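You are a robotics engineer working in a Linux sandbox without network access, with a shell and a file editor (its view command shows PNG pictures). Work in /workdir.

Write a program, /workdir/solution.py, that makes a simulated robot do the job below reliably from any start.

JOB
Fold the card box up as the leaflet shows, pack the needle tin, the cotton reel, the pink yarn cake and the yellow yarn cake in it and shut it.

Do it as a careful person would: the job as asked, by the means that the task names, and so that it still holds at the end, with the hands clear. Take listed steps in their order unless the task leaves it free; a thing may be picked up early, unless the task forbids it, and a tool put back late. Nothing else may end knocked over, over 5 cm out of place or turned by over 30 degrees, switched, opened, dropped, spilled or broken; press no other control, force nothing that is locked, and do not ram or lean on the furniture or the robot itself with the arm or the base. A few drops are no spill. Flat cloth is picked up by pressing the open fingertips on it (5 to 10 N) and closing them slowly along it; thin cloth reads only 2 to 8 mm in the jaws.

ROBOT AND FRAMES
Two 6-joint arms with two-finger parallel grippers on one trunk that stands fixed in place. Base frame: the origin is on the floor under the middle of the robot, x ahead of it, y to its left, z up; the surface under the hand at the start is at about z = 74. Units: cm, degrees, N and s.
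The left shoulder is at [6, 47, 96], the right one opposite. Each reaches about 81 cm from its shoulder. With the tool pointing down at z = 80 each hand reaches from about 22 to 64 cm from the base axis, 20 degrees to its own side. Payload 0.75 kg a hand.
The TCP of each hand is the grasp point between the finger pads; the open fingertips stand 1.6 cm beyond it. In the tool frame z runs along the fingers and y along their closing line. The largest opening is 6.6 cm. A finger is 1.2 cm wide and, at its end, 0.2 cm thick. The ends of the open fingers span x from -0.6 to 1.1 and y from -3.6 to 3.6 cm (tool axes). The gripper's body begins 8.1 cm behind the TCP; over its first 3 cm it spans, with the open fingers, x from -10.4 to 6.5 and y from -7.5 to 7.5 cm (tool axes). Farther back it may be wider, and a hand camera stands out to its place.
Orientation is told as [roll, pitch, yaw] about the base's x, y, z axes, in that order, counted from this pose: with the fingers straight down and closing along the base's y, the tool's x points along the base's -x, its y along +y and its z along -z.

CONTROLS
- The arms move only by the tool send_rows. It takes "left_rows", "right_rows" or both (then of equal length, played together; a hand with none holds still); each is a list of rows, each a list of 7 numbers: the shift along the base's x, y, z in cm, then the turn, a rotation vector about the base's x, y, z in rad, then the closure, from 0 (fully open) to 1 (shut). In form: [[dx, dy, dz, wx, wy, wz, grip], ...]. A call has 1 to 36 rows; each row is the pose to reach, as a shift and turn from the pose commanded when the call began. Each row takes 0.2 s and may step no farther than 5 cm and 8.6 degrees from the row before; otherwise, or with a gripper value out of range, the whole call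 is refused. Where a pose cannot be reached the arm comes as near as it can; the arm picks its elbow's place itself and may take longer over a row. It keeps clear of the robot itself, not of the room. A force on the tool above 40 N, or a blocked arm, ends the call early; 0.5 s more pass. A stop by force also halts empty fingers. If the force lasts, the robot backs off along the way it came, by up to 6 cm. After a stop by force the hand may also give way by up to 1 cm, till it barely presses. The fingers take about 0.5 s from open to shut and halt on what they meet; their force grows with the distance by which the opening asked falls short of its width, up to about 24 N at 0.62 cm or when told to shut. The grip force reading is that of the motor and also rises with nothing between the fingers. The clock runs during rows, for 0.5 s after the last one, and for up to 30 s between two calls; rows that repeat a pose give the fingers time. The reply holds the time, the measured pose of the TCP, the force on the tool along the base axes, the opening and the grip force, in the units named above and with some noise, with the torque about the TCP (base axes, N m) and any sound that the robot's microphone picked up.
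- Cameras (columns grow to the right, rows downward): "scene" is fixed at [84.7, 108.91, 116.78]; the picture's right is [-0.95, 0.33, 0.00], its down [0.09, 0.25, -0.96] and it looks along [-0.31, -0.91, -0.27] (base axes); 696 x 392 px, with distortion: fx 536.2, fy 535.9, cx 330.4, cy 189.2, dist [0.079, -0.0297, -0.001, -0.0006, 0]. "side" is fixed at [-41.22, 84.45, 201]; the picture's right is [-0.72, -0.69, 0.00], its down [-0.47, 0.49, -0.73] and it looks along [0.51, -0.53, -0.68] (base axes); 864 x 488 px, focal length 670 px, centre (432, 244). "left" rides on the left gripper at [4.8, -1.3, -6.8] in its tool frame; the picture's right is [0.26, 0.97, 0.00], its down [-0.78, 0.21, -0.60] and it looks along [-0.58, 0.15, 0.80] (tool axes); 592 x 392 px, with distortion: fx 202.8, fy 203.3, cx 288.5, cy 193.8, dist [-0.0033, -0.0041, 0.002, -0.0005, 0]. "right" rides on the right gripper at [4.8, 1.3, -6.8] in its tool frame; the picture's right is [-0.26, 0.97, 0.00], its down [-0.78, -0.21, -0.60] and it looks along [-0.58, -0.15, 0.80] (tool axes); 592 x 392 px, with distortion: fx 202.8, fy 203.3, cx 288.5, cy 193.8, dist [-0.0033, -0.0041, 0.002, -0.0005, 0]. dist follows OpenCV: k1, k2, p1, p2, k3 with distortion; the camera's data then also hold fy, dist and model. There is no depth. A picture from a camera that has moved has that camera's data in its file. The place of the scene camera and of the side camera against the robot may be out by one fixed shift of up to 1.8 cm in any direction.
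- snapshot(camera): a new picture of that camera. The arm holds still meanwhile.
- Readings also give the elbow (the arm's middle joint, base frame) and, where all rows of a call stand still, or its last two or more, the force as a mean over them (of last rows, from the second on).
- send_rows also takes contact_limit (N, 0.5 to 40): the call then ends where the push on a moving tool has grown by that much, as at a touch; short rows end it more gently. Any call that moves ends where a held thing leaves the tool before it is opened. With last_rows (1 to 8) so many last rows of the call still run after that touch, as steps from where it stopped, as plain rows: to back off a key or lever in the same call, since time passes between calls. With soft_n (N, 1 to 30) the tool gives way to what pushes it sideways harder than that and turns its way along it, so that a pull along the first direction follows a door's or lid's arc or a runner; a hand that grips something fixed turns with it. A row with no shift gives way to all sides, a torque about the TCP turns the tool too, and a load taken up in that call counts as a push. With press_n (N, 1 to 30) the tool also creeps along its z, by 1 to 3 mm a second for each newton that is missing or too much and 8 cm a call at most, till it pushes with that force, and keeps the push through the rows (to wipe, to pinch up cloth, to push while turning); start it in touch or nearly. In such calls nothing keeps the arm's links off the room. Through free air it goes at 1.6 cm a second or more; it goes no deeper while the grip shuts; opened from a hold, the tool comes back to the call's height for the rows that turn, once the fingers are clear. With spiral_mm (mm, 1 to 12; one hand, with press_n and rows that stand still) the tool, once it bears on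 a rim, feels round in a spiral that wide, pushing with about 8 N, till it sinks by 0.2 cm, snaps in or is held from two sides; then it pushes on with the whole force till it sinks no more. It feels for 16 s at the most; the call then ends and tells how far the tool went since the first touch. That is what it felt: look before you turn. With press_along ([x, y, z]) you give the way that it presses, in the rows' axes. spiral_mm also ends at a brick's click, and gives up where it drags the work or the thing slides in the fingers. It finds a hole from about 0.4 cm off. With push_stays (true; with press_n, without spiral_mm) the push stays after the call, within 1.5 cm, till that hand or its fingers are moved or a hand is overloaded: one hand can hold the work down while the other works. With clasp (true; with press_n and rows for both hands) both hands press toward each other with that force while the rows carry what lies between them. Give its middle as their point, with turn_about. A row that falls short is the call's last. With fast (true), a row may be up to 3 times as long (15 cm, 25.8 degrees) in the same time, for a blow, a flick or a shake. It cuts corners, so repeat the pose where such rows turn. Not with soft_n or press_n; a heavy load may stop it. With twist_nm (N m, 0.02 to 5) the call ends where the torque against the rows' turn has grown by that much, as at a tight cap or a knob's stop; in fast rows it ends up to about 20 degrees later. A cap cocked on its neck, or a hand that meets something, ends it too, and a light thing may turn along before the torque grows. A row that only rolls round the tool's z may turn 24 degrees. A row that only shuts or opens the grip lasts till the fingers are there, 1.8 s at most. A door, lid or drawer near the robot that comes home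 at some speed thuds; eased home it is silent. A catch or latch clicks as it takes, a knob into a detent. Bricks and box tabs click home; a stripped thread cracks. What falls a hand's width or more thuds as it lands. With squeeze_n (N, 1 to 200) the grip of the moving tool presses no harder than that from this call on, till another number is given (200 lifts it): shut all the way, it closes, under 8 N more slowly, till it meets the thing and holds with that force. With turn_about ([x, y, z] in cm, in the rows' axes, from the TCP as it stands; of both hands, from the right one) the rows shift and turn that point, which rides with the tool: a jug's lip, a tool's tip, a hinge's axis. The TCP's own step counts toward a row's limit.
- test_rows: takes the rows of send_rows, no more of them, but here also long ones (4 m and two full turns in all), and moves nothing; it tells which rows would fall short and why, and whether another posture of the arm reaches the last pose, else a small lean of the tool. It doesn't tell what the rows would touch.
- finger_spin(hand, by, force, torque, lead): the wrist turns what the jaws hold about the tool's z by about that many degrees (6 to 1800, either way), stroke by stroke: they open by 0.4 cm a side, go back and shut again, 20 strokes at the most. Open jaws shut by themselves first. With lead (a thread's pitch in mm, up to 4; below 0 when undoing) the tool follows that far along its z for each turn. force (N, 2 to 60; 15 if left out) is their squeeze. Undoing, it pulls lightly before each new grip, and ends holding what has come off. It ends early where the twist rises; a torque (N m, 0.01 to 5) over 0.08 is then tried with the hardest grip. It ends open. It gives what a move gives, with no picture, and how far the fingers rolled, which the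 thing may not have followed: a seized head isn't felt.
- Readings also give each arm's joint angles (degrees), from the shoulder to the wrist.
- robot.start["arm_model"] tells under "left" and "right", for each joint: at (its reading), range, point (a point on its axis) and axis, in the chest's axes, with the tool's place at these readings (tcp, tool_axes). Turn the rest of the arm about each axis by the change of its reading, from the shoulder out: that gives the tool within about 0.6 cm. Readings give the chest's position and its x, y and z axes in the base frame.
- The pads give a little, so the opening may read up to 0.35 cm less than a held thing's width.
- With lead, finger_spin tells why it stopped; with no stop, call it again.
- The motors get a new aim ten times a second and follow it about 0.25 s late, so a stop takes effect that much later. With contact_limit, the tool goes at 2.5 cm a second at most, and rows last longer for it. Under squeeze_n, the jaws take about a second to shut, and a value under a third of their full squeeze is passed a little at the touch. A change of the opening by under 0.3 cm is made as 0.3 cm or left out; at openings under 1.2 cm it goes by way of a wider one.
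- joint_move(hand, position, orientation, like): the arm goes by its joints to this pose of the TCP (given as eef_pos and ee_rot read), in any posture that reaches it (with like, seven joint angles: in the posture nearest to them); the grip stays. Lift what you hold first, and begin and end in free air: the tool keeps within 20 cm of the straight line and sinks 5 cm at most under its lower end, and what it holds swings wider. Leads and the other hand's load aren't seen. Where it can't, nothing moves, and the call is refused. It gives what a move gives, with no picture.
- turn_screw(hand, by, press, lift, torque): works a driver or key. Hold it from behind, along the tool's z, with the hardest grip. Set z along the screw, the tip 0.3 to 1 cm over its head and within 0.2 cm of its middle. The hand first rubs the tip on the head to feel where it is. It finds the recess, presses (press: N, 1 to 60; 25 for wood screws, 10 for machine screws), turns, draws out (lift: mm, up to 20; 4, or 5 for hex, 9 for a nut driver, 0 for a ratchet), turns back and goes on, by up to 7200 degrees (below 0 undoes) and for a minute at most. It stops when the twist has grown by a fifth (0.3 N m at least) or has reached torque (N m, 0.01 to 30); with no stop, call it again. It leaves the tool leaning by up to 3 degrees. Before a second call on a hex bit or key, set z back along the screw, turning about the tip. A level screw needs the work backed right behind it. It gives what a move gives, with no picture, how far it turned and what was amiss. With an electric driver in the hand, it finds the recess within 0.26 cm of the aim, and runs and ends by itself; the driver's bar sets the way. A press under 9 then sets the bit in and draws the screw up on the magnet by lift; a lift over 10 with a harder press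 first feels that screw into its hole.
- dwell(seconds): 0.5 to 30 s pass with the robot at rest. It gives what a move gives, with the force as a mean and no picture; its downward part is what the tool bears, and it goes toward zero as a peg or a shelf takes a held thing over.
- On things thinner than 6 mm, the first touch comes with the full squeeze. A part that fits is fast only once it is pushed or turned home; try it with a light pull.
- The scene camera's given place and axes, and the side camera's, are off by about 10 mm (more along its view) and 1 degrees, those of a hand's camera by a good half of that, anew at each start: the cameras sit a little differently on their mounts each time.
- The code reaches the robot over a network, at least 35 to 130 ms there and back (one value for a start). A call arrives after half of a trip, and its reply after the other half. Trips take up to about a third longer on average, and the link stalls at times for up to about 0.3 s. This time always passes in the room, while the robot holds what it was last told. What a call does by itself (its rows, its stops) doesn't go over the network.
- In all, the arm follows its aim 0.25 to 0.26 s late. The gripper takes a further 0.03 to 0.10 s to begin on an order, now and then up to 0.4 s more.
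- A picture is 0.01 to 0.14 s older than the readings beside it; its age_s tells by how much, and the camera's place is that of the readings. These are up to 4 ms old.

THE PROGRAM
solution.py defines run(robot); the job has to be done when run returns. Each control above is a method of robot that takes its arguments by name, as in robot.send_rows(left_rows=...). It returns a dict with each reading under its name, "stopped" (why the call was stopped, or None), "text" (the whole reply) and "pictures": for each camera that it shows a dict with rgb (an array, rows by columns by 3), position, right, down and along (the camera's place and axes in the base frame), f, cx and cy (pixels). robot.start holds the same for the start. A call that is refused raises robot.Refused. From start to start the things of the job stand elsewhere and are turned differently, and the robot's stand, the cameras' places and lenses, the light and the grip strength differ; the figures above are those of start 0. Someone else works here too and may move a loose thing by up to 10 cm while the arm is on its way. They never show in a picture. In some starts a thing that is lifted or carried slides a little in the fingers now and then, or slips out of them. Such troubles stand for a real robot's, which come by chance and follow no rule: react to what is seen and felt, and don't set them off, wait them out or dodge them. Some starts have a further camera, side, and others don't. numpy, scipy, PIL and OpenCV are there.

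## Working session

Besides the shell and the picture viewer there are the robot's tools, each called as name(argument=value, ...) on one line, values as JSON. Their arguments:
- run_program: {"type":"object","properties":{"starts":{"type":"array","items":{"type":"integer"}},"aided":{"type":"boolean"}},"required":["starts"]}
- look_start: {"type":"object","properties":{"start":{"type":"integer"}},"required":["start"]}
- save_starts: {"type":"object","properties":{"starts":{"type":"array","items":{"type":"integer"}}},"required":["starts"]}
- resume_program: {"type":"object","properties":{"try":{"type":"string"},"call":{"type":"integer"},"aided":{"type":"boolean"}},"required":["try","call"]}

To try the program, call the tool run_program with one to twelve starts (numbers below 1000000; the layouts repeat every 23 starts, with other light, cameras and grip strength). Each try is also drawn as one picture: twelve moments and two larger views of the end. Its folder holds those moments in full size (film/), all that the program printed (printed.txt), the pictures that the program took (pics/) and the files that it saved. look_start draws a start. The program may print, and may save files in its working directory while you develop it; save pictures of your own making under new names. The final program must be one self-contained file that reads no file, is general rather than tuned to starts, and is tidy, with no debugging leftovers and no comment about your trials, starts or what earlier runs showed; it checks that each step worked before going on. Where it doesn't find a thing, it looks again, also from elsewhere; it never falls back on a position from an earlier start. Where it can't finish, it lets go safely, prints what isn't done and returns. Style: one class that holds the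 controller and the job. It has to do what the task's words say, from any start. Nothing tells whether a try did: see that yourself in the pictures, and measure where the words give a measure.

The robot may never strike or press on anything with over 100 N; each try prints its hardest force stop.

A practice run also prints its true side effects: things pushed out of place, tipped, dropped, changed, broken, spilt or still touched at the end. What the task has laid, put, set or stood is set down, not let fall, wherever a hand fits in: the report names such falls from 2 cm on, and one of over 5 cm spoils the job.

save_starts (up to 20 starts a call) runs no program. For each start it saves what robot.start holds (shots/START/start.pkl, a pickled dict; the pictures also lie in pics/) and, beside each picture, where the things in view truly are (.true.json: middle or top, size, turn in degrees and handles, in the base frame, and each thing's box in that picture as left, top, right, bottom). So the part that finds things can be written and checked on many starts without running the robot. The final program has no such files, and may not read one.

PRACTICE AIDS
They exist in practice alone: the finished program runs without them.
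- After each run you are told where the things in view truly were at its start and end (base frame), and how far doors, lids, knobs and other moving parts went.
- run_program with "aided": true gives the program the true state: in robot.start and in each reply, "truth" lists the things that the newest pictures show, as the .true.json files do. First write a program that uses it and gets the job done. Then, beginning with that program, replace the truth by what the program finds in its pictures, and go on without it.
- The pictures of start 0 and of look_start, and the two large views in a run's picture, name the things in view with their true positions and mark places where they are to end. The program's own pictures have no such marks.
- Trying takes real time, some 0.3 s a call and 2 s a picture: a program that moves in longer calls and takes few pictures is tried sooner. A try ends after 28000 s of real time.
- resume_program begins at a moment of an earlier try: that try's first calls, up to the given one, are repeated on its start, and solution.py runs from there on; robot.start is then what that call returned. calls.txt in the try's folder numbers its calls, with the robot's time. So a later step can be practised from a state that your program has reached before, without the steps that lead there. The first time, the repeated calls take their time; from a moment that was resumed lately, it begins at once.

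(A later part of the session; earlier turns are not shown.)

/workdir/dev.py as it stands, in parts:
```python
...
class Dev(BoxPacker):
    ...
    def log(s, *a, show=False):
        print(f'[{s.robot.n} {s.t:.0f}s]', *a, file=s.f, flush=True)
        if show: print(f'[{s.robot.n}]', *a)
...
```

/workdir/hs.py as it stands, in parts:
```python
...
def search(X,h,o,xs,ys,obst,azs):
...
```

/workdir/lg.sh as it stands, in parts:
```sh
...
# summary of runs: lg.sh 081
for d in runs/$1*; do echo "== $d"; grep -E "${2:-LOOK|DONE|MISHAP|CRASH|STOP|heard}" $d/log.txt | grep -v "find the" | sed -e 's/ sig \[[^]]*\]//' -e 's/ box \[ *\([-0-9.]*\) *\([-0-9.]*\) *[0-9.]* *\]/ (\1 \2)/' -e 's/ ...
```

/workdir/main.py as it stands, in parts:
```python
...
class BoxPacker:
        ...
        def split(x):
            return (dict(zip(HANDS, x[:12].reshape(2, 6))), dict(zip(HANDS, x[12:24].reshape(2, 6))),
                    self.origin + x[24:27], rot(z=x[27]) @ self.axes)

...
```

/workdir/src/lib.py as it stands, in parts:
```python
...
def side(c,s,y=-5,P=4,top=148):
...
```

```bash
cd /workdir && awk '/STEP 7/,/DONE 7/' runs/088_start16/log.txt | sed -e 's/np.float64//g' | cut -c1-260 | head -40; grep -h "DONE 6" runs/08[678]*/log.txt | cut -c1-250
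```

```text
[186 400s] STEP 7 lock the front wall
[187 402s] travel:371<look:602  L[-0.1  7.   0.6] d[ 0.  -0.   0.1] F[-4.  4. 24.] o0.0    
[188 402s] LOOK ok=True share 1.00 n=159 sig [0.02 0.03 0.08] box [39.25 -1.86 73.73] err [-0.25  0.54] yaw 1.9 err -0.1 front wall 43±0.3/41.7
[189 406s] travel:371<bend_inner_wall:1144  L[-0.1  7.   0.6] d[ 0.1 -0.   0.1] F[-3.  3. 22.] o0.0 R[  0.  -21.3   4.8] d[ 0.  -0.   0.2] F[3. 0. 3.] o6.61    
[190 409s] bend_inner_wall:1145<act:1161  L[-0.1  7.   0.6] d[ 0.1 -0.   0.1] F[-3.  3. 23.] o0.0 R[ -0.3 -10.8   8.2] d[-0.3  0.3  0.1] F[-8. -7.  1.] o4.79 front wall=88.1 wall top=3.5 inner wall=2.8   
[191 412s] bend_inner_wall:1148<act:1161  L[-0.1  7.   0.6] d[ 0.1 -0.   0.1] F[-3.  3. 23.] o0.0 R[-0.2 -7.   5.8] d[-0.2  0.1  0.2] F[-7. -6.  6.] o4.83 front wall=90.5 wall top=58.4 inner wall=12.8   
[192 413s] act:1165<until:775  L[-0.1  7.   0.6] d[ 0.1 -0.   0.1] F[-5.  2. 22.] o0.0 R[-0.1 -6.7  4.5] d[-0.1 -0.   0. ] F[-0.  0.  6.] o4.83 wall top=76.9 side-1=88.2 front ear-1=92.2   
[193 414s] act:1165<until:775  L[-0.1  7.   0.6] d[ 0.1 -0.   0.1] F[-3.  2. 23.] o0.0 R[-0.2 -6.9  3.8] d[-0.2 -0.2  0. ] F[-7. -8.  5.] o4.55 front wall=88.8 wall top=94.5 side-1=89.7 front ear-1=91.0   
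[194 415s] act:1165<until:775  L[-0.1  7.   0.6] d[ 0.1 -0.   0.1] F[-3.  0. 23.] o0.0 R[-0.1 -7.   3.3] d[-0.1 -0.2  0.1] F[-7. -8.  6.] o3.88 wall top=97.6 inner wall=22.4 front ear-1=89.9   
[195 417s] act:1165<until:775  L[-0.1  7.1  0.7] d[0.1 0.  0.2] F[-4.  4.  2.] o0.0 R[-0.1 -7.2  3.1] d[-0.1 -0.   0.4] F[ 0.  1. -0.] o3.53 inner wall=32.6  STOP stopped in row 2 (right hand): the held thing left the tool; the commanded pose is now the measur
[196 418s] act:1165<until:775  L[-0.1  7.   0.6] d[ 0.1 -0.1  0.1] F[-4.  5. 28.] o0.0 R[ 0.  -7.2  2.9] d[ 0.  -0.1  0.2] F[-3. -3.  9.] o3.33 inner wall=37.0   
[197 419s] act:1165<until:775  L[-0.1  7.   0.7] d[ 0.1 -0.   0.2] F[-3.  4.  3.] o0.0 R[-0.  -7.5  2.4] d[-0.   0.   0.1] F[-0.  0.  0.] o2.76 inner wall=51.0  STOP stopped in row 2 (right hand): the held thing left the tool; the commanded pose is now the mea
[198 420s] act:1165<until:775  L[-0.   6.9  0.6] d[ 0.1 -0.1  0.1] F[-1.  2. 27.] o0.0 R[ 0.  -7.6  2.2] d[ 0.  -0.1 -0.1] F[-7. -6.  5.] o2.62 wall top=96.4 inner wall=56.0   
[199 422s] act:1165<until:775  L[-0.   6.9  0.6] d[ 0.2 -0.1  0.1] F[-1.  2. 26.] o0.0 R[ 0.1 -7.7  2.2] d[0.1 0.1 0.2] F[6. 8. 3.] o1.99 wall top=94.3 inner wall=66.5   
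[200 424s] act:1166<until:775  L[-0.   7.   0.6] d[ 0.1 -0.1  0.1] F[-1.  2. 26.] o0.0 R[-0.2 -7.4  0.7] d[-0.2 -0.  -0.2] F[-3. -4.  4.] o2.73 wall top=96.4 inner wall=63.1   
[201 426s] act:1167<until:775  L[-0.   7.   0.6] d[ 0.1 -0.1  0.1] F[-2.  3. 25.] o0.0 R[-0.1 -8.3  0.7] d[-0.1  0.  -0.2] F[ 3.  5. -4.] o0.84 front wall=90.0 wall top=70.9 inner wall=109.3   
[202 428s] act:1168<until:775  L[0.  7.  0.6] d[ 0.2 -0.1  0.1] F[-2.  2. 25.] o0.0 R[-0.1 -8.3  0.7] d[-0.1  0.  -0.2] F[ 3.  5. -6.] o0.84    
[203 430s] act:1169<until:775  L[-0.   6.9  0.6] d[ 0.1 -0.1  0.1] F[-2.  1. 25.] o0.0 R[-0.  -8.3  0.7] d[-0.  -0.   0.3] F[-3. -1. 17.] o0.84 wall top=72.3 inner wall=107.9   
[204 432s] act:1170<until:775  L[-0.   6.9  0.6] d[ 0.1 -0.1  0.1] F[-1.  2. 26.] o0.0 R[ 0.  -8.3  0.4] d[ 0.   0.  -0.1] F[4. 6. 1.] o1.15 wall top=77.9 inner wall=101.3 side-1=88.6   
[205 434s] act:1171<until:775  L[-0.   6.9  0.6] d[ 0.1 -0.1  0.1] F[-2.  2. 25.] o0.0 R[ 0.1 -8.6  6.7] d[ 0.1 -0.3 -0.3] F[-1. -0. -6.] o2.97    
[206 434s] travel:368<look:602  L[-0.   6.9  0.6] d[ 0.1 -0.1  0.1] F[-2.  2. 25.] o0.0 R[ 0.1 -8.6  8.8] d[ 0.1 -0.3 -0.2] F[-1. -1. -5.] o2.97    
[207 435s] travel:369<look:602  L[-0.   6.9  0.6] d[ 0.1 -0.1  0.1] F[-2.  2. 24.] o0.0 R[ 0.1 -8.6  9. ] d[ 0.1 -0.2  0. ] F[-1. -1. -5.] o2.97    
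[208 439s] travel:371<look:602  L[-0.   6.9  0.6] d[ 0.1 -0.1  0.1] F[-2.  1. 25.] o0.0    
[209 439s] LOOK ok=True share 0.95 n=138 sig [0.03 0.04 0.11] box [39.36 -2.03 73.73] err [-0.34  0.37] yaw 2.4 err 0.4 front wall 90±1.0/89.6
[210 443s] travel:371<act:1158  L[-0.1  7.1  0.6] d[ 0.1 -0.1  0.1] F[-2.  2. 25.] o0.0 R[  0.1 -14.7   5.2] d[0.1 0.  0.1] F[2. 0. 3.] o4.97    
[211 446s] act:1159<until:775  L[-0.1  7.1  0.6] d[ 0.1 -0.1  0.1] F[-2.  2. 24.] o0.0 R[-0.1 -6.6  5.1] d[-0.1  0.   0.1] F[-8. -7.  3.] o4.97    
[212 447s] act:1165<until:775  L[-0.1  7.1  0.6] d[ 0.1 -0.1  0.1] F[-2.  1. 25.] o0.0 R[-0.1 -6.8  4.4] d[-0.1 -0.1 -0.1] F[-3. -4.  4.] o4.97    
[213 448s] act:1165<until:775  L[-0.   7.1  0.6] d[ 0.2 -0.1  0.1] F[-2.  2. 25.] o0.0 R[-0.3 -7.2  3.3] d[-0.3 -0.5 -0.4] F[-9. -7.  3.] o4.69    
[214 449s] act:1165<until:775  L[-0.   7.1  0.6] d[ 0.2 -0.1  0.1] F[-1.  2. 24.] o0.0 R[-0.3 -7.3  2.8] d[-0.3 -0.4 -0.4] F[-9. -8.  2.] o4.03    
[215 450s] act:1165<until:775  L[-0.   7.1  0.6] d[ 0.2 -0.1  0.1] F[-1.  3. 26.] o0.0 R[-0.1 -7.5  2.4] d[-0.1 -0.4 -0.3] F[-9. -9.  2.] o3.43    
[216 451s] act:1165<until:775  L[-0.   7.1  0.6] d[ 0.2 -0.1  0.1] F[-2.  2. 24.] o0.0 R[-0.1 -7.7  2.1] d[-0.1 -0.2 -0.2] F[-9. -8.  3.] o2.62    
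[217 452s] act:1165<until:775  L[-0.   7.1  0.6] d[ 0.2 -0.1  0.1] F[-2.  2. 24.] o0.0 R[-0.1 -7.9  1.8] d[-0.1 -0.1 -0.2] F[ 7.  8. -3.] o1.85    
[218 453s] act:1166<until:775  L[-0.   7.1  0.6] d[ 0.2 -0.1  0.1] F[-2.  0. 25.] o0.0 R[-0.2 -7.3  0.9] d[-0.2  0.1 -0. ] F[ -9. -10.   3.] o2.83    
[219 455s] act:1167<until:775  L[-0.   7.1  0.6] d[ 0.2 -0.1  0.1] F[-2.  2. 25.] o0.0 R[ 0.1 -8.1  0.8] d[ 0.1  0.2 -0.1] F[11. 13. -2.] o0.8 wall top=79.5   
[220 458s] act:1168<until:775  L[-0.   7.1  0.6] d[ 0.2 -0.1  0.1] F[-2.  1. 25.] o0.0 R[-0.  -8.2  0.8] d[-0.   0.1 -0.1] F[11. 12. -1.] o0.88    
[221 460s] act:1169<until:775  L[-0.   7.1  0.6] d[ 0.2 -0.1  0.1] F[-1.  2. 24.] o0.0 R[ 0.  -8.2  0.5] d[0.  0.1 0.1] F[ 0.  0. 11.] o0.91 inner wall=100.1 heard: click, click  
[222 462s] act:1170<until:775  L[-0.   7.1  0.6] d[ 0.2 -0.1  0.1] F[-2.  2. 24.] o0.0 R[-0.1 -8.3  0.3] d[-0.1  0.  -0.2] F[ 2.  4. -2.] o1.12 wall top=80.5   
[223 463s] act:1171<until:775  L[-0.   7.1  0.6] d[ 0.2 -0.1  0.1] F[-3.  2. 24.] o0.0 R[-0.  -8.3  7. ] d[-0. -0. -0.] F[-1. -1. -6.] o3.01 inner wall=98.8   
[224 467s] act:1173<until:775  L[-0.   7.1  0.6] d[ 0.2 -0.1  0.1] F[-2.  1. 24.] o0.0 R[ 0.1 -7.9  6. ] d[ 0.1 -0.   0.1] F[ 0. -0.  4.] o6.61    
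[225 469s] act:1174<until:775  L[0.  7.1 0.6] d[ 0.2 -0.1  0.1] F[-1.  2. 23.] o0.0 R[-0.  -7.8  5.7] d[-0.  0.  0.] F[ 2.  0. 16.] o6.58 wall top=85.8 inner wall=93.4   
[210 425s] DONE 6 raise the front wall box [39.91 -1.4  74.  ] err [ 0.01 -0.  ] yaw 1.9 err -1.1 front wall=41.9 side+1=88.4 front ear+1=90.2 back ear+1=90.0 side-1=85.1 front ear-1=90.4 back ear-1=90.4
[208 427s] DONE 6 raise the front wall box [39.49 -1.55 73.91] err [-0.11  0.35] yaw 2.5 err 0.5 front wall=41.5 side+1=88.1 front ear+1=89.6 back ear+1=89.8 side-1=86.4 front ear-1=90.3 back ear-1=90.5
[196 410s] DONE 6 raise the front wall box [39.32 -1.81 73.88] err [-0.28  0.19] yaw 1.6 err -0.4 front wall=41.5 side+1=88.0 front ear+1=89.3 back ear+1=90.2 side-1=85.3 front ear-1=90.3 back ear-1=90.3
[208 441s] DONE 6 raise the front wall box [39.44 -1.6  74.19] err [-0.06 -0.5 ] yaw 2.4 err -0.6 front wall=42.6 side+1=88.1 front ear+1=90.3 back ear+1=90.4 side-1=86.0 front ear-1=90.1 back ear-1=90.6
[186 396s] DONE 6 raise the front wall box [39.65 -1.97 73.81] err [0.65 0.13] yaw 1.7 err 0.7 front wall=42.3 side+1=88.3 front ear+1=89.8 back ear+1=89.9 side-1=86.8 front ear-1=90.2 back ear-1=90.2
[198 414s] DONE 6 raise the front wall box [39.76 -1.9  73.85] err [0.46 0.1 ] yaw 2.0 err -0.0 front wall=41.8 side+1=87.4 front ear+1=90.1 back ear+1=90.1 side-1=87.7 front ear-1=90.1 back ear-1=90.5
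[206 438s] DONE 6 raise the front wall box [39.85 -3.25 73.86] err [-0.35 -0.15] yaw -0.7 err -0.7 front wall=42.5 side+1=88.1 front ear+1=90.3 back ear+1=90.4 side-1=85.5 front ear-1=90.0 back ear-1=90.4
[250 496s] DONE 6 raise the front wall box [40.31 -3.34 74.07] err [0.51 0.36] yaw 1.0 err 0.0 front wall=41.9 side+1=91.3 front ear+1=89.5 back ear+1=90.0 side-1=85.4 front ear-1=90.1 back ear-1=90.3
[245 476s] DONE 6 raise the front wall box [39.38 -2.02 73.95] err [ 0.78 -0.32] yaw 1.9 err -0.1 front wall=42.3 side+1=87.5 front ear+1=89.9 back ear+1=89.5 side-1=85.2 front ear-1=89.8 back ear-1=90.5
[196 422s] DONE 6 raise the front wall box [39.78 -1.98 73.76] err [-0.42 -0.18] yaw 1.4 err -0.6 front wall=42.0 side+1=88.6 front ear+1=90.0 back ear+1=90.2 side-1=85.1 front ear-1=90.7 back ear-1=90.6
[202 418s] DONE 6 raise the front wall box [39.41 -1.41 73.72] err [ 0.01 -0.41] yaw 2.2 err -0.8 front wall=40.8 side+1=83.1 front ear+1=90.2 back ear+1=90.0 side-1=85.8 front ear-1=90.7 back ear-1=90.5
[240 460s] DONE 6 raise the front wall box [39.33 -2.82 73.81] err [-0.17  0.28] yaw 0.9 err -0.1 front wall=39.2 side+1=85.2 front ear+1=90.2 back ear+1=89.5 side-1=84.7 front ear-1=90.5 back ear-1=89.5
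[241 475s] DONE 6 raise the front wall box [39.55 -2.57 73.92] err [ 0.55 -0.57] yaw 1.0 err -1.0 front wall=40.0 side+1=85.6 front ear+1=89.6 back ear+1=90.7 side-1=82.7 front ear-1=90.8 back ear-1=91.1
[227 461s] DONE 6 raise the front wall box [39.75  2.5  73.97] err [ 0.75 -0.3 ] yaw 179.5 err -0.5 front wall=39.2 side+1=83.3 front ear+1=90.5 back ear+1=90.6 side-1=85.6 front ear-1=90.7 back ear-1=90.7
[243 474s] DONE 6 raise the front wall box [39.26 -1.66 73.95] err [ 0.26 -0.06] yaw -0.3 err -0.3 front wall=38.2 side+1=83.1 front ear+1=89.6 back ear+1=89.6 side-1=82.5 front ear-1=91.1 back ear-1=90.6
[222 444s] DONE 6 raise the front wall box [39.22 -1.4  73.68] err [-0.18  0.1 ] yaw 0.9 err -0.1 front wall=42.0 side+1=89.9 front ear+1=89.4 back ear+1=89.8 side-1=87.8 front ear-1=90.2 back ear-1=90.2
[197 421s] DONE 6 raise the front wall box [39.4  -1.65 73.94] err [-0.2   0.05] yaw 1.8 err -0.2 front wall=42.0 side+1=87.9 front ear+1=90.4 back ear+1=90.5 side-1=87.3 front ear-1=90.4 back ear-1=90.7
[186 400s] DONE 6 raise the front wall box [39.22 -1.83 73.73] err [-0.28  0.57] yaw 1.9 err -0.1 front wall=41.7 side+1=90.7 front ear+1=89.6 back ear+1=90.0 side-1=86.9 front ear-1=90.5 back ear-1=90.3
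[211 452s] DONE 6 raise the front wall box [39.86 -1.55 73.68] err [0.26 0.85] yaw 1.8 err 0.8 front wall=42.5 side+1=88.2 front ear+1=90.4 back ear+1=89.9 side-1=86.6 front ear-1=90.3 back ear-1=90.3
[202 434s] DONE 6 raise the front wall box [39.53 -1.58 73.63] err [-0.27 -0.08] yaw 1.8 err -0.2 front wall=42.3 side+1=88.2 front ear+1=90.1 back ear+1=90.4 side-1=87.3 front ear-1=90.3 back ear-1=90.6
[198 418s] DONE 6 raise the front wall box [39.38 -1.58 73.97] err [ 0.58 -0.68] yaw 0.4 err -1.6 front wall=41.8 side+1=89.7 front ear+1=90.0 back ear+1=89.7 side-1=86.6 front ear-1=90.4 back ear-1=90.6
[197 418s] DONE 6 raise the front wall box [39.65 -1.97 73.81] err [ 0.15 -0.17] yaw 2.8 err -0.2 front wall=42.7 side+1=87.9 front ear+1=90.4 back ear+1=91.0 side-1=87.6 front ear-1=90.0 back ear-1=90.5
[207 418s] DONE 6 raise the front wall box [39.43 -1.56 73.75] err [ 0.33 -0.06] yaw 1.4 err -0.6 front wall=41.8 side+1=90.0 front ear+1=89.5 back ear+1=89.7 side-1=87.2 front ear-1=90.0 back ear-1=90.4
[197 414s] DONE 6 raise the front wall box [39.34  1.55 73.69] err [ 0.14 -0.15] yaw 178.8 err -0.2 front wall=42.0 side+1=88.0 front ear+1=90.5 back ear+1=90.6 side-1=86.6 front ear-1=90.4 back ear-1=90.1
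[197 424s] DONE 6 raise the front wall box [39.39  1.53 73.97] err [ 0.59 -0.27] yaw 177.8 err -0.2 front wall=42.2 side+1=89.4 front ear+1=90.0 back ear+1=89.6 side-1=89.4 front ear-1=90.1 back ear-1=90.3
[186 394s] DONE 6 raise the front wall box [39.63 -1.4  73.92] err [0.23 0.1 ] yaw 1.7 err -0.3 front wall=41.8 side+1=89.2 front ear+1=89.4 back ear+1=89.6 side-1=87.9 front ear-1=90.4 back ear-1=90.3
[210 452s] DONE 6 raise the front wall box [39.64 -3.03 73.51] err [ 0.14 -0.23] yaw -0.4 err -0.4 front wall=42.1 side+1=87.5 front ear+1=90.5 back ear+1=90.7 side-1=86.1 front ear-1=90.1 back ear-1=90.4
```

```bash
cd /workdir && cat > lock_stats.py <<'E'
import re,glob,sys
for d in sorted(glob.glob('runs/'+sys.argv[1]+'*')):
    try: L=open(d+'/log.txt').read().split('\n')
    except: continue
    A={}; on=False; out=[]; n=0; err=''
    for l in L:
        for k,v in re.findall(r'((?:front|back) ear[+-]1|side[+-]1|front wall|wall top|inner wall)=(-?[\d.]+)',l): A[k]=float(v)
        if 'DONE 6' in l: err=re.search(r'err \[([^\]]*)\] yaw \S+ err (\S+)',l).groups(); z=re.search(r'box \[([^\]]*)\]',l).group(1).split()[2]
        if 'STEP 7' in l: on=True; s0=(A['side+1'],A['side-1'])
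        if not on: continue
        if 'DONE 7' in l or 'STEP 8' in l: out.append('DONE'); break
        if 'bend_inner_wall' in l or re.search(r'\] act:\d+<until',l):
            if n<14 and (n==0 or True) : out.append(f"{A.get('wall top',0):.0f}/{A.get('inner wall',0):.0f}"+('*' if 'click' in l else ''))
            n+=1
            if n>=14 and 'click' in l: out.append(f'click@{n}')
    if on: print(d[5:], s0, err and err[0], z, ' '.join(out[2:]))
E
python3 lock_stats.py '08[2-8]'
```

```text
Traceback (most recent call last):
  File "/workdir/lock_stats.py", line 9, in <module>
    if 'STEP 7' in l: on=True; s0=(A['side+1'],A['side-1'])
                                   ~^^^^^^^^^^
KeyError: 'side+1'
```

```bash
cd /workdir && sed -i "s/s0=(A\['side+1'\],A\['side-1'\])/s0=(A.get('side+1'),A.get('side-1'))/" lock_stats.py && python3 lock_stats.py '08[2-8]' | sed -e 's/_start/_/' | cut -c1-190
```

```text
Traceback (most recent call last):
  File "/workdir/lock_stats.py", line 16, in <module>
    if on: print(d[5:], s0, err and err[0], z, ' '.join(out[2:]))
                                            ^
NameError: name 'z' is not defined
```

```bash
cd /workdir && sed -i "s/n=0; err=''/n=0; err=''; z=''/" lock_stats.py && python3 lock_stats.py '08[2-8]' | sed -e 's/_start/_/' | cut -c1-190
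```

```text
082_5 (None, None)   82/97 82/97 84/96 84/96 84/96 84/96 84/96 DONE
083_1 (90.1, 86.1) -0.34  0.23 73.64 62/13 79/13 96/12 98/21 98/37 98/37 98/54 98/54 97/62 97/62 72/108 72/108 click@15 DONE
083_2 (88.3, 86.3) 0.26 1.05 73.58 62/13 78/13 94/13 98/22 98/34 96/44 96/55 96/64 96/62 71/109 71/109 79/102 click@25 DONE
083_3 (87.3, 85.3)  0.5  -0.47 73.95 59/13 76/13 93/13 98/20 98/34 98/34 98/50 98/62 98/61 72/108 72/108 81/99* click@14 DONE
083_4 (88.1, 86.4)  0.3 -0.3 73.75 63/13 79/13 97/13 97/22 97/37 97/39 97/55 97/55 97/63 97/61 71/109 73/107 click@15 DONE
083_5 (88.6, 86.8)  0.28 -0.16 73.75 59/13 77/13 94/13 98/22 98/36 98/38 96/55 96/64 96/62 71/110 71/110 72/108 click@27 DONE
083_8 (89.7, 85.9)  0.38 -0.17 73.93 59/13 76/13 96/13 97/20 97/36 97/39 97/52 97/54 96/64 96/59 70/110 70/110 click@28 DONE
083_9 (90.3, 85.9)  0.26 -0.03 73.57 61/13 77/13 94/13 98/20 98/34 98/48 98/61 96/60 72/108 72/108 82/99* 82/99 DONE
086_10 (88.4, 85.1)  0.01 -0.   74. 62/13 78/13 95/13 98/22 98/34 98/36 98/51 98/53 97/63 97/62 70/110 70/110 click@26 DONE
086_11 (88.1, 86.4) -0.11  0.35 73.91 58/13 75/13 95/13 97/21 97/34 97/38 97/38 97/54 97/54 97/63 97/62 70/110 click@30 DONE
086_13 (88.0, 85.3) -0.28  0.19 73.88 57/13 73/13 92/13 97/19 97/34 97/36 97/53 97/53 97/63 96/61 69/109 71/109 click@15 DONE
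086_14 (88.1, 86.0) -0.06 -0.5  74.19 61/13 74/13 94/13 96/23 96/37 96/50 96/63 96/59 73/108 73/107 82/98* 82/98 DONE
086_15 (88.3, 86.8) 0.65 0.13 73.81 58/13 75/13 95/13 98/24 98/37 98/40 98/54 96/64 96/62 71/109 71/109 81/100* click@14 DONE
086_17 (87.4, 87.7) 0.46 0.1  73.85 59/13 75/13 96/13 98/23 98/36 98/48 96/53 96/63 96/61 70/110 70/110 76/104 click@25 DONE
086_18 (88.1, 85.5) -0.35 -0.15 73.86 62/13 78/13 86/20 92/30 94/38 96/55 96/55 96/64 96/62 71/110 71/110 74/106 click@23 DONE
086_19 (91.3, 85.4) 0.51 0.36 74.07 58/13 75/13 95/12 97/21 97/21 97/37 97/37 97/50 97/63 97/61 70/105 70/107 click@28 DONE
086_20 (87.5, 85.2)  0.78 -0.32 73.95 61/13 78/13 94/13 98/20 98/35 98/35 98/55 98/55 98/63 98/61 71/109 71/109 click@15 DONE
086_21 (88.6, 85.1) -0.42 -0.18 73.76 58/13 76/13 93/13 98/22 98/35 98/48 98/62 98/59 73/107 73/107 76/104 78/101 click@24 DONE
087_0 (83.1, 85.8)  0.01 -0.41 73.72 57/13 62/27 63/43 75/48 89/48 97/52 97/63 96/61 71/109 71/109 82/99* 82/99 DONE
087_1 (85.2, 84.7) -0.17  0.28 73.81 59/13 65/25 56/54 54/70 52/85 52/88 54/99 54/99 57/110 57/110 52/104 58/121
087_3 (85.6, 82.7)  0.55 -0.57 73.92 58/13 62/27 60/50 69/56 78/62 81/69 86/78 86/78 82/75 70/110 70/110 72/108
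087_7 (83.3, 85.6)  0.75 -0.3  73.97 58/13 62/27 60/48 66/57 71/68 73/80 73/80 76/92 76/92 71/87 70/110 70/110
087_8 (83.1, 82.5)  0.26 -0.06 73.95 55/13 54/31 45/54 47/78 48/88 48/89 48/104 48/104 50/113 50/116 45/110 58/121
088_1 (89.9, 87.8) -0.18  0.1  73.68 59/13 75/13 96/12 98/19 98/36 98/49 98/49 98/50 97/62 97/61 71/109 71/109 click@15 DONE
088_12 (87.9, 87.3) -0.2   0.05 73.94 57/14 70/16 76/31 79/43 79/58 77/71 77/77 79/88 79/88 76/82 70/110 70/110
088_16 (90.7, 86.9) -0.28  0.57 73.73 58/13 77/13 94/13 98/22 98/33 98/37 98/51 96/56 94/66 96/63 71/109 71/109 click@28 DONE
088_2 (88.2, 86.6) 0.26 0.85 73.68 62/13 77/13 96/13 98/24 98/36 98/36 98/53 98/54 96/64 96/59 71/109 71/109 click@24 DONE
088_22 (88.2, 87.3) -0.27 -0.08 73.63 61/13 75/13 96/13 98/22 96/38 96/40 98/54 98/54 96/64 96/62 72/108 72/108 click@28 DONE
088_3 (89.7, 86.6)  0.58 -0.68 73.97 60/13 77/13 96/13 98/21 98/36 98/52 98/53 97/62 97/59 70/110 70/110 72/108 click@27 DONE
088_4 (87.9, 87.6)  0.15 -0.17 73.81 61/13 79/13 97/13 98/22 98/35 98/39 98/52 97/63 97/62 71/110 71/110 80/100* click@14 DONE
088_5 (90.0, 87.2)  0.33 -0.06 73.75 58/13 75/13 96/13 96/26 96/36 96/48 96/53 96/64 96/64 71/110 71/110 82/99* click@14 DONE
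088_6 (88.0, 86.6)  0.14 -0.15 73.69 60/13 75/13 94/13 96/27 98/36 98/49 98/54 97/63 97/63 70/110 70/110 72/108 click@27 DONE
088_7 (89.4, 89.4)  0.59 -0.27 73.97 58/13 76/13 95/11 98/20 98/33 98/40 98/53 98/53 97/63 97/61 70/110 70/110 click@15 DONE
088_8 (89.2, 87.9) 0.23 0.1  73.92 59/13 74/13 96/13 98/22 98/34 96/47 97/52 97/64 97/62 70/110 70/110 81/99* click@14 DONE
088_9 (87.5, 86.1)  0.14 -0.23 73.51 57/13 76/13 92/13 96/21 97/33 97/50 97/54 97/62 97/61 70/110 70/110 73/107 click@15 DONE
```

```bash
cd /workdir && cat > side_stats.py <<'E'
import re,glob,sys
for d in sorted(glob.glob('runs/'+sys.argv[1]+'*')):
    try: L=open(d+'/log.txt').read().split('\n')
    except: continue
    A={}; M={}; seen={}; out=[]
    for l in L:
        for k,v in re.findall(r'((?:front|back) ear[+-]1|side[+-]1|front wall|wall top|inner wall)=(-?[\d.]+)',l):
            A[k]=float(v); M[k]=max(M.get(k,0),float(v))
        m=re.search(r'LOOK ok=True.* (side[+-]1) (\d+)±',l)
        if m: seen.setdefault(m.group(1),[]).append(int(m.group(2)))
        if 'DONE 4' in l:
            print(d[5:], *[f"| {M.get('side'+s,0):.0f} -> {A.get('side'+s,0):.1f} seen {seen.get('side'+s,[0])[1:]} ears {A.get('front ear'+s,0):.0f} {A.get('back ear'+s,0):.0f}" for s in ('+1','-1')])
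E
python3 side_stats.py '08[68]'; awk '/STEP 4/,/DONE 4/' runs/088_start12/log.txt | cut -c1-230
```

```text
086_start10 | 148 -> 87.2 seen [1, 2, 1, 87] ears -14 -14 | 143 -> 84.5 seen [2, 85] ears -6 -6
086_start11 | 147 -> 87.1 seen [2, 3, 87] ears -13 -13 | 145 -> 85.9 seen [1, 84] ears -10 -10
086_start12 | 147 -> 86.8 seen [1, 87] ears -13 -13 | 158 -> 94.3 seen [93] ears -39 -39
086_start13 | 147 -> 87.0 seen [1, 1, 87] ears -12 -13 | 143 -> 84.8 seen [0, 84] ears -7 -7
086_start14 | 147 -> 87.1 seen [1, 0, 87] ears -13 -13 | 144 -> 85.4 seen [0, 85] ears -9 -9
086_start15 | 147 -> 87.2 seen [1, 1, 87] ears -13 -14 | 146 -> 86.3 seen [0, 86] ears -11 -11
086_start16 | 149 -> 87.7 seen [2, 87] ears -17 -17 | 159 -> 94.8 seen [1, 83, 95] ears -41 -41
086_start17 | 146 -> 86.4 seen [0, 87] ears -12 -12 | 147 -> 87.0 seen [0, 87] ears -13 -12
086_start18 | 147 -> 87.1 seen [2, 87] ears -14 -14 | 144 -> 85.0 seen [2, 84] ears -7 -7
086_start19 | 154 -> 90.2 seen [0, 0, 0, 91] ears -26 -27 | 143 -> 84.8 seen [0, 85] ears -7 -7
086_start20 | 146 -> 86.6 seen [1, 1, 1, 2, 86] ears -13 -13 | 143 -> 84.7 seen [85] ears -7 -7
086_start21 | 148 -> 87.3 seen [2, 1, 87] ears -15 -15 | 143 -> 84.5 seen [] ears -6 -6
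088_start1 | 153 -> 89.7 seen [1, 1, 90] ears -24 -25 | 147 -> 87.1 seen [87] ears -13 -13
088_start12 | 147 -> 86.9 seen [2, 0, 87] ears -12 -13 | 147 -> 86.8 seen [] ears -13 -13
088_start16 | 153 -> 90.0 seen [0, 90] ears -25 -26 | 146 -> 86.3 seen [87] ears -11 -11
088_start2 | 147 -> 87.0 seen [2, 1, 2, 87] ears -12 -14 | 145 -> 86.1 seen [1, 86] ears -10 -10
088_start22 | 147 -> 87.1 seen [0, 87] ears -14 -14 | 146 -> 86.8 seen [87] ears -12 -12
088_start3 | 152 -> 88.9 seen [2, 0, 89] ears -20 -21 | 145 -> 86.0 seen [1, 85] ears -10 -10
088_start4 | 147 -> 87.0 seen [2, 86] ears -13 -13 | 147 -> 86.2 seen [87] ears -13 -13
088_start5 | 152 -> 89.0 seen [1, 88] ears -20 -22 | 146 -> 86.7 seen [86] ears -12 -12
088_start6 | 147 -> 86.9 seen [0, 0, 88] ears -12 -13 | 145 -> 86.0 seen [85] ears -11 -11
088_start7 | 151 -> 88.3 seen [0, 89] ears -19 -19 | 150 -> 88.7 seen [0, 88] ears -19 -19
088_start8 | 150 -> 88.0 seen [1, 87] ears -16 -18 | 147 -> 87.3 seen [1, 86] ears -13 -13
088_start9 | 146 -> 86.3 seen [40, 1, 86] ears -12 -12 | 144 -> 85.5 seen [2, 86] ears -9 -9
[101 191s] STEP 4 fold up the near side
[102 193s] travel:371<look:602     
[103 193s] LOOK ok=True share 0.90 n=122 sig [0.03 0.03 0.1 ] box [38.18 -2.37 73.94] err [-0.12  0.03] yaw 0.7 err -0.3 side-1 -0±10.0/0.4
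[104 195s] travel:371<press:383  L[-0.2 18.   8. ] d[-0.2  0.   0. ] F[ 0. -0.  4.] o0.0    
[105 197s] press:384<drag_blank:937  L[ 0.1 18.   0.6] d[0.1 0.  0.1] F[-2.  2.  8.] o0.0    
[106 199s] travel:371<press:383  L[ 0.1 18.   0.6] d[0.1 0.  0.1] F[-3.  2.  8.] o0.0 R[-0.  -3.9  8.3] d[-0.   0.1  0.3] F[1. 2. 4.] o0.0    
[107 201s] press:384<drag_blank:937  L[ 0.  18.1  0.5] d[0.  0.1 0. ] F[-3.  2.  8.] o0.0 R[-0.1 -4.   0.5] d[-0.1  0.   0. ] F[-3. -2.  9.] o0.0    
[108 203s] drag_blank:943<bring_box:922  L[ 2.  18.   0.6] d[-0.1 -0.   0.1] F[-8.  4.  5.] o0.0 R[ 1.7 -4.   0.6] d[ 0.  -0.   0.1] F[-8. -6.  5.] o0.0    
[109 205s] drag_blank:944<bring_box:922  L[ 2.1 18.1  8.6] d[0.  0.  0.2] F[ 0.  2. -5.] o0.0 R[ 1.6 -3.9  8.5] d[-0.1  0.   0.1] F[-1. -1. -5.] o0.0    
[110 205s] travel:368<stand_by:379  L[ 0.3 18.1  9. ] d[0.1 0.1 0. ] F[ 0.  1. -6.] o0.0 R[ 0.1 -4.   8.5] d[-0.1  0.   0.1] F[ 0. -1. -6.] o0.0    
[111 207s] travel:371<stand_by:379  R[ 0.1 -3.9  8.6] d[-0.1  0.1  0.1] F[-0.  0. -6.] o0.0    
[112 208s] travel:368<stand_by:379  R[ 0.1 -4.   9.1] d[-0.1  0.   0.1] F[ 0.  1. -6.] o0.0    
[113 210s] travel:371<stand_by:379     
[114 212s] travel:371<look:602     
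[115 212s] LOOK ok=True share 0.91 n=129 sig [0.03 0.03 0.1 ] box [39.67 -2.37 73.94] err [-0.13  0.03] yaw 0.6 err 0.6 side-1 -0±10.0/0.4
[116 214s] travel:371<fold_flank:996  R[-11.   -1.9   9.3] d[-0.1  0.1  0.1] F[ -5. -10.   2.] o6.6    
[117 217s] travel:371<press:383  L[ 3.8 -0.3  7.9] d[-0.5  0.2 -0.1] F[-7.  7.  3.] o0.0 R[-10.9  -1.9   9.2] d[-0.1  0.1  0. ] F[-4. -9.  1.] o6.6    
[118 219s] press:384<fold_flank:998  L[ 4.  -0.6  0.6] d[-0.3 -0.1  0.1] F[-5.  1. 19.] o0.0 R[-10.9  -1.8   9.3] d[-0.   0.2  0.1] F[-4. -9.  0.] o6.6    
[119 222s] lift:987<fold_flank:1000  L[ 4.  -0.6  0.7] d[-0.3 -0.1  0.2] F[-4.  2. 18.] o0.0 R[-10.8  -2.1   0.1] d[-0.1 -0.1 -0.1] F[-6. -8.  4.] o6.6    
[120 224s] lift:989<fold_flank:1000  L[ 4.3 -0.6  0.7] d[ 0.  -0.1  0.2] F[ 1.  6. 17.] o0.0 R[-9.5 -2.6  0.2] d[ 0.5 -0.6 -0.1] F[-16.  -5.  -3.] o6.6    
[121 227s] lift:991<fold_flank:1000  L[ 4.4 -0.6  0.7] d[ 0.1 -0.1  0.2] F[ 2.  4. 17.] o0.0 R[-8.7 -2.5  3. ] d[ 0.5 -0.5 -0.1] F[-15.  -2.  -4.] o6.6 side-1=31.6   
[122 228s] fold_flank:1001<act:1041  L[ 4.4 -0.6  0.6] d[ 0.1 -0.1  0.1] F[ 5. -7. 16.] o0.0 R[-11.   -2.    3.4] d[0.1 0.  0.2] F[ 6. 11. -5.] o6.6 side-1=10.5   
[123 230s] lift:987<fold_flank:1004  L[ 4.4 -0.6  0.7] d[ 0.1 -0.1  0.2] F[ 4. -6. 16.] o0.0 R[-10.5  -1.9   0.2] d[ 0.1  0.1 -0. ] F[-4. -7.  4.] o6.6    
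[124 232s] lift:989<fold_flank:1004  L[ 4.3 -0.6  0.6] d[ 0.  -0.1  0.1] F[ 2.  2. 15.] o0.0 R[-9.2 -2.4  0.3] d[ 0.7 -0.4 -0. ] F[-10.  -0.  -4.] o6.6 side-1=12.1   
[125 235s] lift:991<fold_flank:1004  L[ 4.4 -0.6  0.6] d[ 0.1 -0.1  0.1] F[ 2.  1. 15.] o0.0 R[-6.8 -2.4  3.7] d[ 1.2 -0.4  0.3] F[-6.  2. -5.] o6.6 side-1=60.0   
[126 237s] fold_flank:1010<act:1041  L[ 4.4 -0.6  0.7] d[ 0.1 -0.1  0.2] F[ 5. -5. 16.] o0.0 R[-7.7 -2.4  3.7] d[ 0.8 -0.4 -0.1] F[ 5. 10. -8.] o2.58 side-1=73.2   
[127 241s] fold_flank:1014<act:1041  L[ 4.4 -0.6  0.7] d[ 0.1 -0.1  0.2] F[ 5. -6. 15.] o0.0 R[-3.2 -3.4  3.2] d[0.2 0.1 0.7] F[-11.  -5.  10.] o2.62 side-1=138.2 front ear-1=-6.6 back ear-1=-6.6   
[128 242s] fold_flank:1022<act:1041  L[ 4.4 -0.6  0.6] d[ 0.1 -0.1  0.1] F[ 4. -6. 16.] o0.0 R[-2.9 -3.4  2.9] d[0.3 0.1 0.8] F[-10.  -8.  14.] o2.65 side-1=144.0 front ear-1=-19.9 back ear-1=-19.9   
[129 252s] wait:357<fold_flank:1023  L[ 4.4 -0.6  0.6] d[ 0.1 -0.1  0.1] F[ 1. -4. 16.] o0.0 R[-2.8 -3.4  2.7] d[0.3 0.1 0.7] F[-9. -5. 11.] o2.65 side-1=146.7 front ear-1=-27.9 back ear-1=-27.9   
[130 255s] fold_flank:1024<act:1041  L[ 4.4 -0.6  0.7] d[ 0.1 -0.1  0.2] F[ 2. -4. 16.] o0.0 R[-8.4 -2.   8.2] d[ 0.1 -0.  -0. ] F[-0. -1. -6.] o2.55 side-1=86.9 front ear-1=-12.6 back ear-1=-12.6   
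[131 256s] travel:368<stand_by:379  L[ 4.4 -0.6  9.2] d[ 0.1 -0.1  0.2] F[ 1. -1. -6.] o0.0 R[-8.4 -2.   8.3] d[0.1 0.  0. ] F[ 1. -0. -6.] o2.55    
[132 259s] travel:371<stand_by:379  R[-8.5 -1.9  8.4] d[0.  0.1 0.1] F[ 0.  0. -4.] o2.55    
[133 260s] travel:368<look:602  R[-8.5 -2.   9.1] d[0.  0.  0.1] F[ 0. -0. -6.] o2.55    
[134 262s] travel:371<look:602     
[135 262s] LOOK ok=True share 0.87 n=156 sig [0.03 0.03 0.1 ] box [39.91 -1.58 73.94] err [-0.09  0.02] yaw 2.3 err 0.3 side-1 86±0.5/86.8
[135 262s] DONE 4 fold up the near side box [39.91 -1.58 73.94] err [-0.09  0.02] yaw 2.3 err 0.3 side+1=86.9 front ear+1=-12.4 back ear+1=-13.0 side-1=86.8 front ear-1=-12.6 back ear-1=-12.6
```

```bash
cd /workdir && for d in runs/08[4-8]*; do n=$(awk '/STEP 3/,/DONE 4/' $d/log.txt | grep -c "wait:"); if [ $n -gt 2 ]; then echo == $d; awk '/STEP 3/,/DONE 4/' $d/log.txt | grep -E -B1 -A1 "wait:" | grep -v "^--" | sed -e 's/ [LR]\[[^]]*\] d\[[^]]*\] F\[[^]]*\] o0.0//' | cut -c1-170; fi; done | head -70
```

```text
== runs/086_start12
[119 204s] fold_flank:1018<act:1037  R[ 3.8 -7.4  2.5] d[0.9 0.6 1.5] F[ 2. -0. 16.] o2.52 side+1=144.2 front ear+1=-21.0 back ear+1=-21.0   
[120 214s] wait:353<fold_flank:1019  R[ 3.7 -7.5  2.4] d[0.8 0.5 1.4] F[ 1. -1. 15.] o2.52 side+1=146.9 front ear+1=-27.9 back ear+1=-27.9   
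[121 217s] fold_flank:1020<act:1037  R[ 8.6 -6.5  8.3] d[ 0.1 -0.   0. ] F[-1. -1. -7.] o2.48 side+1=87.4 front ear+1=-12.6 back ear+1=-12.6   
[153 276s] fold_flank:1018<act:1037  R[-3.1 -3.4  2.9] d[0.2 0.1 0.6] F[-10.  -7.  13.] o2.55 side-1=141.7 front ear-1=-14.3 back ear-1=-14.3   
[154 286s] wait:353<fold_flank:1019  R[-3.  -3.4  2.8] d[0.3 0.1 0.5] F[-7. -4. 11.] o2.58 side-1=143.3 front ear-1=-19.6 back ear-1=-19.5   
[155 289s] fold_flank:1020<act:1037  R[-8.5 -2.1  8.3] d[ 0.  -0.1  0.1] F[ 0. -2. -6.] o2.48 side-1=85.0 front ear-1=-7.0 back ear-1=-6.9   
[167 312s] fold_flank:1018<act:1037  R[-3.2 -3.4  2.3] d[-0.1  0.1  0.5] F[-11.  -8.  13.] o2.58 side-1=154.7 front ear-1=-55.4 back ear-1=-55.4   
[168 321s] wait:353<fold_flank:1019  R[-3.1 -3.4  2.1] d[0.  0.1 0.3] F[-9. -4. 10.] o2.58 side-1=158.4 front ear-1=-70.3 back ear-1=-70.2   
[169 324s] fold_flank:1020<act:1037  R[-8.6 -2.   8.4] d[-0.1  0.   0.1] F[-0. -1. -6.] o2.45 side-1=94.5 front ear-1=-39.2 back ear-1=-39.1   
== runs/086_start16
[82 147s] fold_flank:1018<act:1037  R[ 4.  -7.4  2.4] d[1.1 0.6 1.8] F[ 5.  3. 18.] o2.52    
[83 157s] wait:353<fold_flank:1019  R[ 3.9 -7.4  2.3] d[1.1 0.6 1.7] F[ 5.  2. 16.] o2.55 side+1=148.9 front ear+1=-36.6 back ear+1=-36.6   
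[84 160s] fold_flank:1020<act:1037  R[ 8.8 -6.6  8.5] d[ 0.3 -0.1  0.2] F[ 2.  0. -6.] o2.52 side+1=88.5 front ear+1=-17.2 back ear+1=-17.2   
[116 219s] fold_flank:1018<act:1037  R[-3.1 -3.5  2.9] d[ 0.3 -0.   0.5] F[-10.  -6.  11.] o2.55 side-1=139.0 front ear-1=-8.7 back ear-1=-8.6   
[117 228s] wait:353<fold_flank:1019  R[-3.  -3.5  2.9] d[0.3 0.  0.5] F[-7. -5.  9.] o2.59 side-1=140.4 front ear-1=-11.9 back ear-1=-11.9   
[118 231s] fold_flank:1020<act:1037  R[-8.6 -2.   8.3] d[-0.1  0.   0.1] F[-1. -2. -6.] o2.52 side-1=83.2 front ear-1=-0.4 back ear-1=-0.4   
[130 254s] fold_flank:1018<act:1037  R[-3.1 -3.7  2.2] d[-0.  -0.2  0.5] F[-12. -10.  14.] o2.62 side-1=157.0 front ear-1=-63.0 back ear-1=-63.0   
[131 264s] wait:353<fold_flank:1019  R[-3.  -3.7  2.1] d[ 0.1 -0.2  0.3] F[-10.  -7.  11.] o2.62 side-1=159.3 front ear-1=-73.1 back ear-1=-73.0   
[132 267s] fold_flank:1020<act:1037  R[-8.5 -2.   8.3] d[0.  0.  0.1] F[-2. -0. -6.] o2.55 side-1=95.0 front ear-1=-41.0 back ear-1=-41.0   
== runs/087_start12
[116 196s] fold_flank:1024<act:1043  R[ 3.6 -7.6  2.5] d[0.7 0.4 1.2] F[ 1. -1. 14.] o2.55 side+1=142.0 front ear+1=-15.0 back ear+1=-14.9   
[117 206s] wait:353<fold_flank:1025  R[ 3.5 -7.6  2.5] d[0.5 0.4 1.2] F[ 1. -0. 14.] o2.55 side+1=143.1 front ear+1=-19.2 back ear+1=-19.1   
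[118 209s] fold_flank:1026<act:1043  R[ 8.6 -6.6  8.2] d[ 0.1 -0.1 -0. ] F[ 0. -0. -7.] o2.52 side+1=85.1 front ear+1=-6.1 back ear+1=-6.8   
[154 271s] fold_flank:1024<act:1043  R[-3.  -3.4  2.8] d[0.3 0.1 0.6] F[-8. -5. 11.] o2.55 side-1=135.4 front ear-1=-1.7 back ear-1=-1.7   
[155 281s] wait:353<fold_flank:1025  R[-2.9 -3.4  2.7] d[0.4 0.1 0.4] F[-7. -3.  9.] o2.58 side-1=137.0 front ear-1=-4.9 back ear-1=-4.9   
[156 284s] fold_flank:1026<act:1043  R[-8.4 -2.1  8.5] d[ 0.1 -0.1  0.2] F[-0. -2. -7.] o2.52 side-1=80.6 front ear-1=-0.8 back ear-1=-0.8   
[170 309s] fold_flank:1024<act:1043  R[-3.1 -3.4  2.3] d[-0.1  0.1  0.8] F[-11.  -8.  15.] o2.58 side-1=154.7 front ear-1=-55.4 back ear-1=-55.4   
[171 318s] wait:353<fold_flank:1025  R[-3.  -3.4  2. ] d[0.  0.1 0.5] F[-9. -5. 11.] o2.58 side-1=158.5 front ear-1=-70.8 back ear-1=-70.8   
[172 322s] fold_flank:1026<act:1043  R[-8.6 -2.   8.4] d[-0.1  0.   0.2] F[-1. -1. -8.] o2.48 side-1=94.5 front ear-1=-39.4 back ear-1=-39.4   
== runs/087_start2
[111 198s] fold_flank:1024<act:1043  R[ 4.  -7.8  2.4] d[1.1 0.2 1.4] F[ 2. -1. 16.] o2.5 front ear+1=-15.3 back ear+1=-15.6   
[112 207s] wait:353<fold_flank:1025  R[ 4.  -7.7  2.4] d[1.1 0.3 1.4] F[ 3. -1. 16.] o2.52 side+1=142.9 front ear+1=-18.3 back ear+1=-18.6   
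[113 211s] fold_flank:1026<act:1043  R[ 8.5 -6.5  8.2] d[ 0.  0. -0.] F[-1.  1. -5.] o2.48 side+1=85.0 front ear+1=-4.6 back ear+1=-6.4   
[149 276s] fold_flank:1024<act:1043  R[-4.2 -3.3  1.9] d[-1.   0.2 -0.2] F[-13.  -7.   9.] o2.65 side-1=98.6   
[150 285s] wait:353<fold_flank:1025  R[-4.1 -3.2  1.9] d[-0.9  0.3 -0.2] F[-10.  -3.   6.] o2.62    
[151 288s] fold_flank:1026<act:1043  R[-8.3 -2.   8.4] d[ 0.2 -0.   0.1] F[ 0. -1. -6.] o2.52 side-1=57.0   
[179 336s] fold_flank:1024<act:1043  R[-3.5 -3.3  2.5] d[-0.4  0.2  0.6] F[-12.  -9.  18.] o2.69 side-1=150.0 front ear-1=-38.6 back ear-1=-38.6   
[180 345s] wait:353<fold_flank:1025  R[-3.3 -3.2  2.2] d[-0.2  0.3  0.3] F[-9. -4.  9.] o2.62 side+1=84.0 side-1=156.9 front ear-1=-65.5 back ear-1=-65.5   
[181 348s] fold_flank:1026<act:1043  R[-8.4 -2.   8.4] d[0.1 0.  0.1] F[-0. -2. -5.] o2.54 side-1=93.2 front ear-1=-35.7 back ear-1=-35.6   
== runs/087_start22
[94 170s] fold_flank:1024<act:1043  R[ 3.2 -7.4  2.8] d[-0.   0.6  0.7] F[ 4.  2. 10.] o2.51 side+1=136.5 front ear+1=-3.8 back ear+1=-3.7   
[95 179s] wait:353<fold_flank:1025  R[ 3.2 -7.4  2.8] d[-0.   0.6  0.7] F[ 3. -1.  9.] o2.54 side+1=138.2 front ear+1=-7.2 back ear+1=-7.2   
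[96 182s] fold_flank:1026<act:1043  R[ 8.8 -6.6  8.4] d[ 0.3 -0.1  0.1] F[ 1.  0. -7.] o2.51 side+1=81.9 front ear+1=-0.7 back ear+1=-0.7   
[133 247s] fold_flank:1024<act:1043  R[-2.9 -3.3  2.8] d[0.4 0.2 0.5] F[-7. -4. 10.] o2.51 side-1=135.9 front ear-1=-2.5 back ear-1=-2.5   
[134 257s] wait:353<fold_flank:1025  R[-2.8 -3.4  2.7] d[0.5 0.1 0.5] F[-6. -2.  9.] o2.51 side-1=137.2 front ear-1=-5.2 back ear-1=-5.2   
[135 260s] fold_flank:1026<act:1043  R[-8.4 -1.9  8.4] d[0.1 0.1 0.2] F[ 0. -0. -6.] o2.45 side-1=79.0 front ear-1=-0.8 back ear-1=-0.8   
[149 285s] fold_flank:1024<act:1043  R[-2.8 -3.6  2.2] d[ 0.3 -0.1  0.5] F[-9. -7. 12.] o2.54 side-1=158.3 front ear-1=-67.6 back ear-1=-67.6   
[150 295s] wait:353<fold_flank:1025  R[-2.8 -3.6  2.1] d[ 0.3 -0.1  0.4] F[-7. -5. 13.] o2.57 front ear-1=-70.2 back ear-1=-71.9   
[151 298s] fold_flank:1026<act:1043  R[-8.4 -1.9  8.3] d[0.1 0.1 0.1] F[ 1.  0. -6.] o2.48 side-1=94.2 front ear-1=-39.4 back ear-1=-40.4   
== runs/087_start4
[100 172s] fold_flank:1024<act:1043  R[ 3.8 -7.7  2.5] d[0.9 0.3 1.3] F[ 2. -0. 15.] o2.56 side+1=141.3 front ear+1=-13.3 back ear+1=-13.4   
[101 182s] wait:353<fold_flank:1025  R[ 3.9 -7.7  2.4] d[1.  0.3 1.2] F[ 4.  1. 14.] o2.58 front ear+1=-15.8 back ear+1=-16.0   
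[102 185s] fold_flank:1026<act:1043  R[ 8.6 -6.5  8.4] d[ 0.1 -0.   0.2] F[-0. -1. -6.] o2.52 side+1=84.5 front ear+1=-1.7 back ear+1=-3.7   
[168 296s] fold_flank:1024<act:1043  R[-4.3 -3.1  2. ] d[-1.2  0.4 -0. ] F[-14.  -7.  10.] o2.67    
[169 306s] wait:353<fold_flank:1025  R[-4.2 -3.1  1.9] d[-1.1  0.4 -0.1] F[-12.  -5.   7.] o2.67    
[170 309s] fold_flank:1026<act:1043  R[-8.3 -2.   8.4] d[ 0.2 -0.   0.1] F[-0. -2. -6.] o2.5 side-1=57.2   
[212 376s] fold_flank:1024<act:1043  R[-3.5 -3.3  2.5] d[-0.4  0.2  0.6] F[-14. -10.  15.] o2.65 side-1=152.5 front ear-1=-47.7 back ear-1=-47.6   
[213 386s] wait:353<fold_flank:1025  R[-3.3 -3.4  2.1] d[-0.2  0.1  0.3] F[-10.  -5.  11.] o2.62 side-1=158.6 front ear-1=-71.1 back ear-1=-71.1   
[214 389s] fold_flank:1026<act:1043  R[-8.5 -2.   8.3] d[0.  0.  0.1] F[-1. -2. -6.] o2.48 side-1=94.3 front ear-1=-39.6 back ear-1=-39.6   
== runs/087_start5
[106 174s] fold_flank:1024<act:1043  R[ 3.5 -7.5  2.6] d[0.5 0.5 1.1] F[ 3.  0. 14.] o2.49 side+1=141.7 front ear+1=-14.4 back ear+1=-14.4   
[107 184s] wait:353<fold_flank:1025  R[ 3.5 -7.5  2.6] d[0.5 0.5 1.1] F[ 3.  1. 12.] o2.51 side+1=142.8 front ear+1=-18.2 back ear+1=-18.1   
[108 187s] fold_flank:1026<act:1043  R[ 8.7 -6.6  8.4] d[ 0.2 -0.1  0.2] F[ 1.  1. -7.] o2.46 side+1=84.8 front ear+1=-5.5 back ear+1=-6.1   
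[144 247s] fold_flank:1024<act:1043  R[-2.9 -3.3  2.8] d[0.3 0.2 0.6] F[-9. -5. 10.] o2.59 side-1=135.3 front ear-1=-1.4 back ear-1=-1.4   
[145 257s] wait:353<fold_flank:1025  R[-2.9 -3.4  2.6] d[0.4 0.1 0.4] F[-7. -3.  9.] o2.59 side-1=136.5 front ear-1=-3.9 back ear-1=-3.9   
[146 260s] fold_flank:1026<act:1043  R[-8.4 -2.   8.3] d[0.1 0.  0. ] F[ 1.  1. -6.] o2.53 side-1=78.1 front ear-1=-1.0 back ear-1=-1.0   
[174 304s] fold_flank:1024<act:1043  R[-2.9 -3.6  2.1] d[ 0.1 -0.1  0.5] F[-10.  -8.  13.] o2.6 side-1=157.5 front ear-1=-65.1 back ear-1=-65.0   
[175 313s] wait:353<fold_flank:1025  R[-2.8 -3.6  2.1] d[ 0.2 -0.1  0.5] F[-8. -6. 11.] o2.6 side-1=159.1 front ear-1=-72.5 back ear-1=-72.5   
[176 317s] fold_flank:1026<act:1043  R[-8.5 -2.   8.3] d[ 0.  -0.   0.1] F[-1. -1. -6.] o2.53 side-1=94.4 front ear-1=-40.6 back ear-1=-40.6   awk: fatal: cannot open file `runs/084_start4/log.txt' for reading: No such file or directory
```

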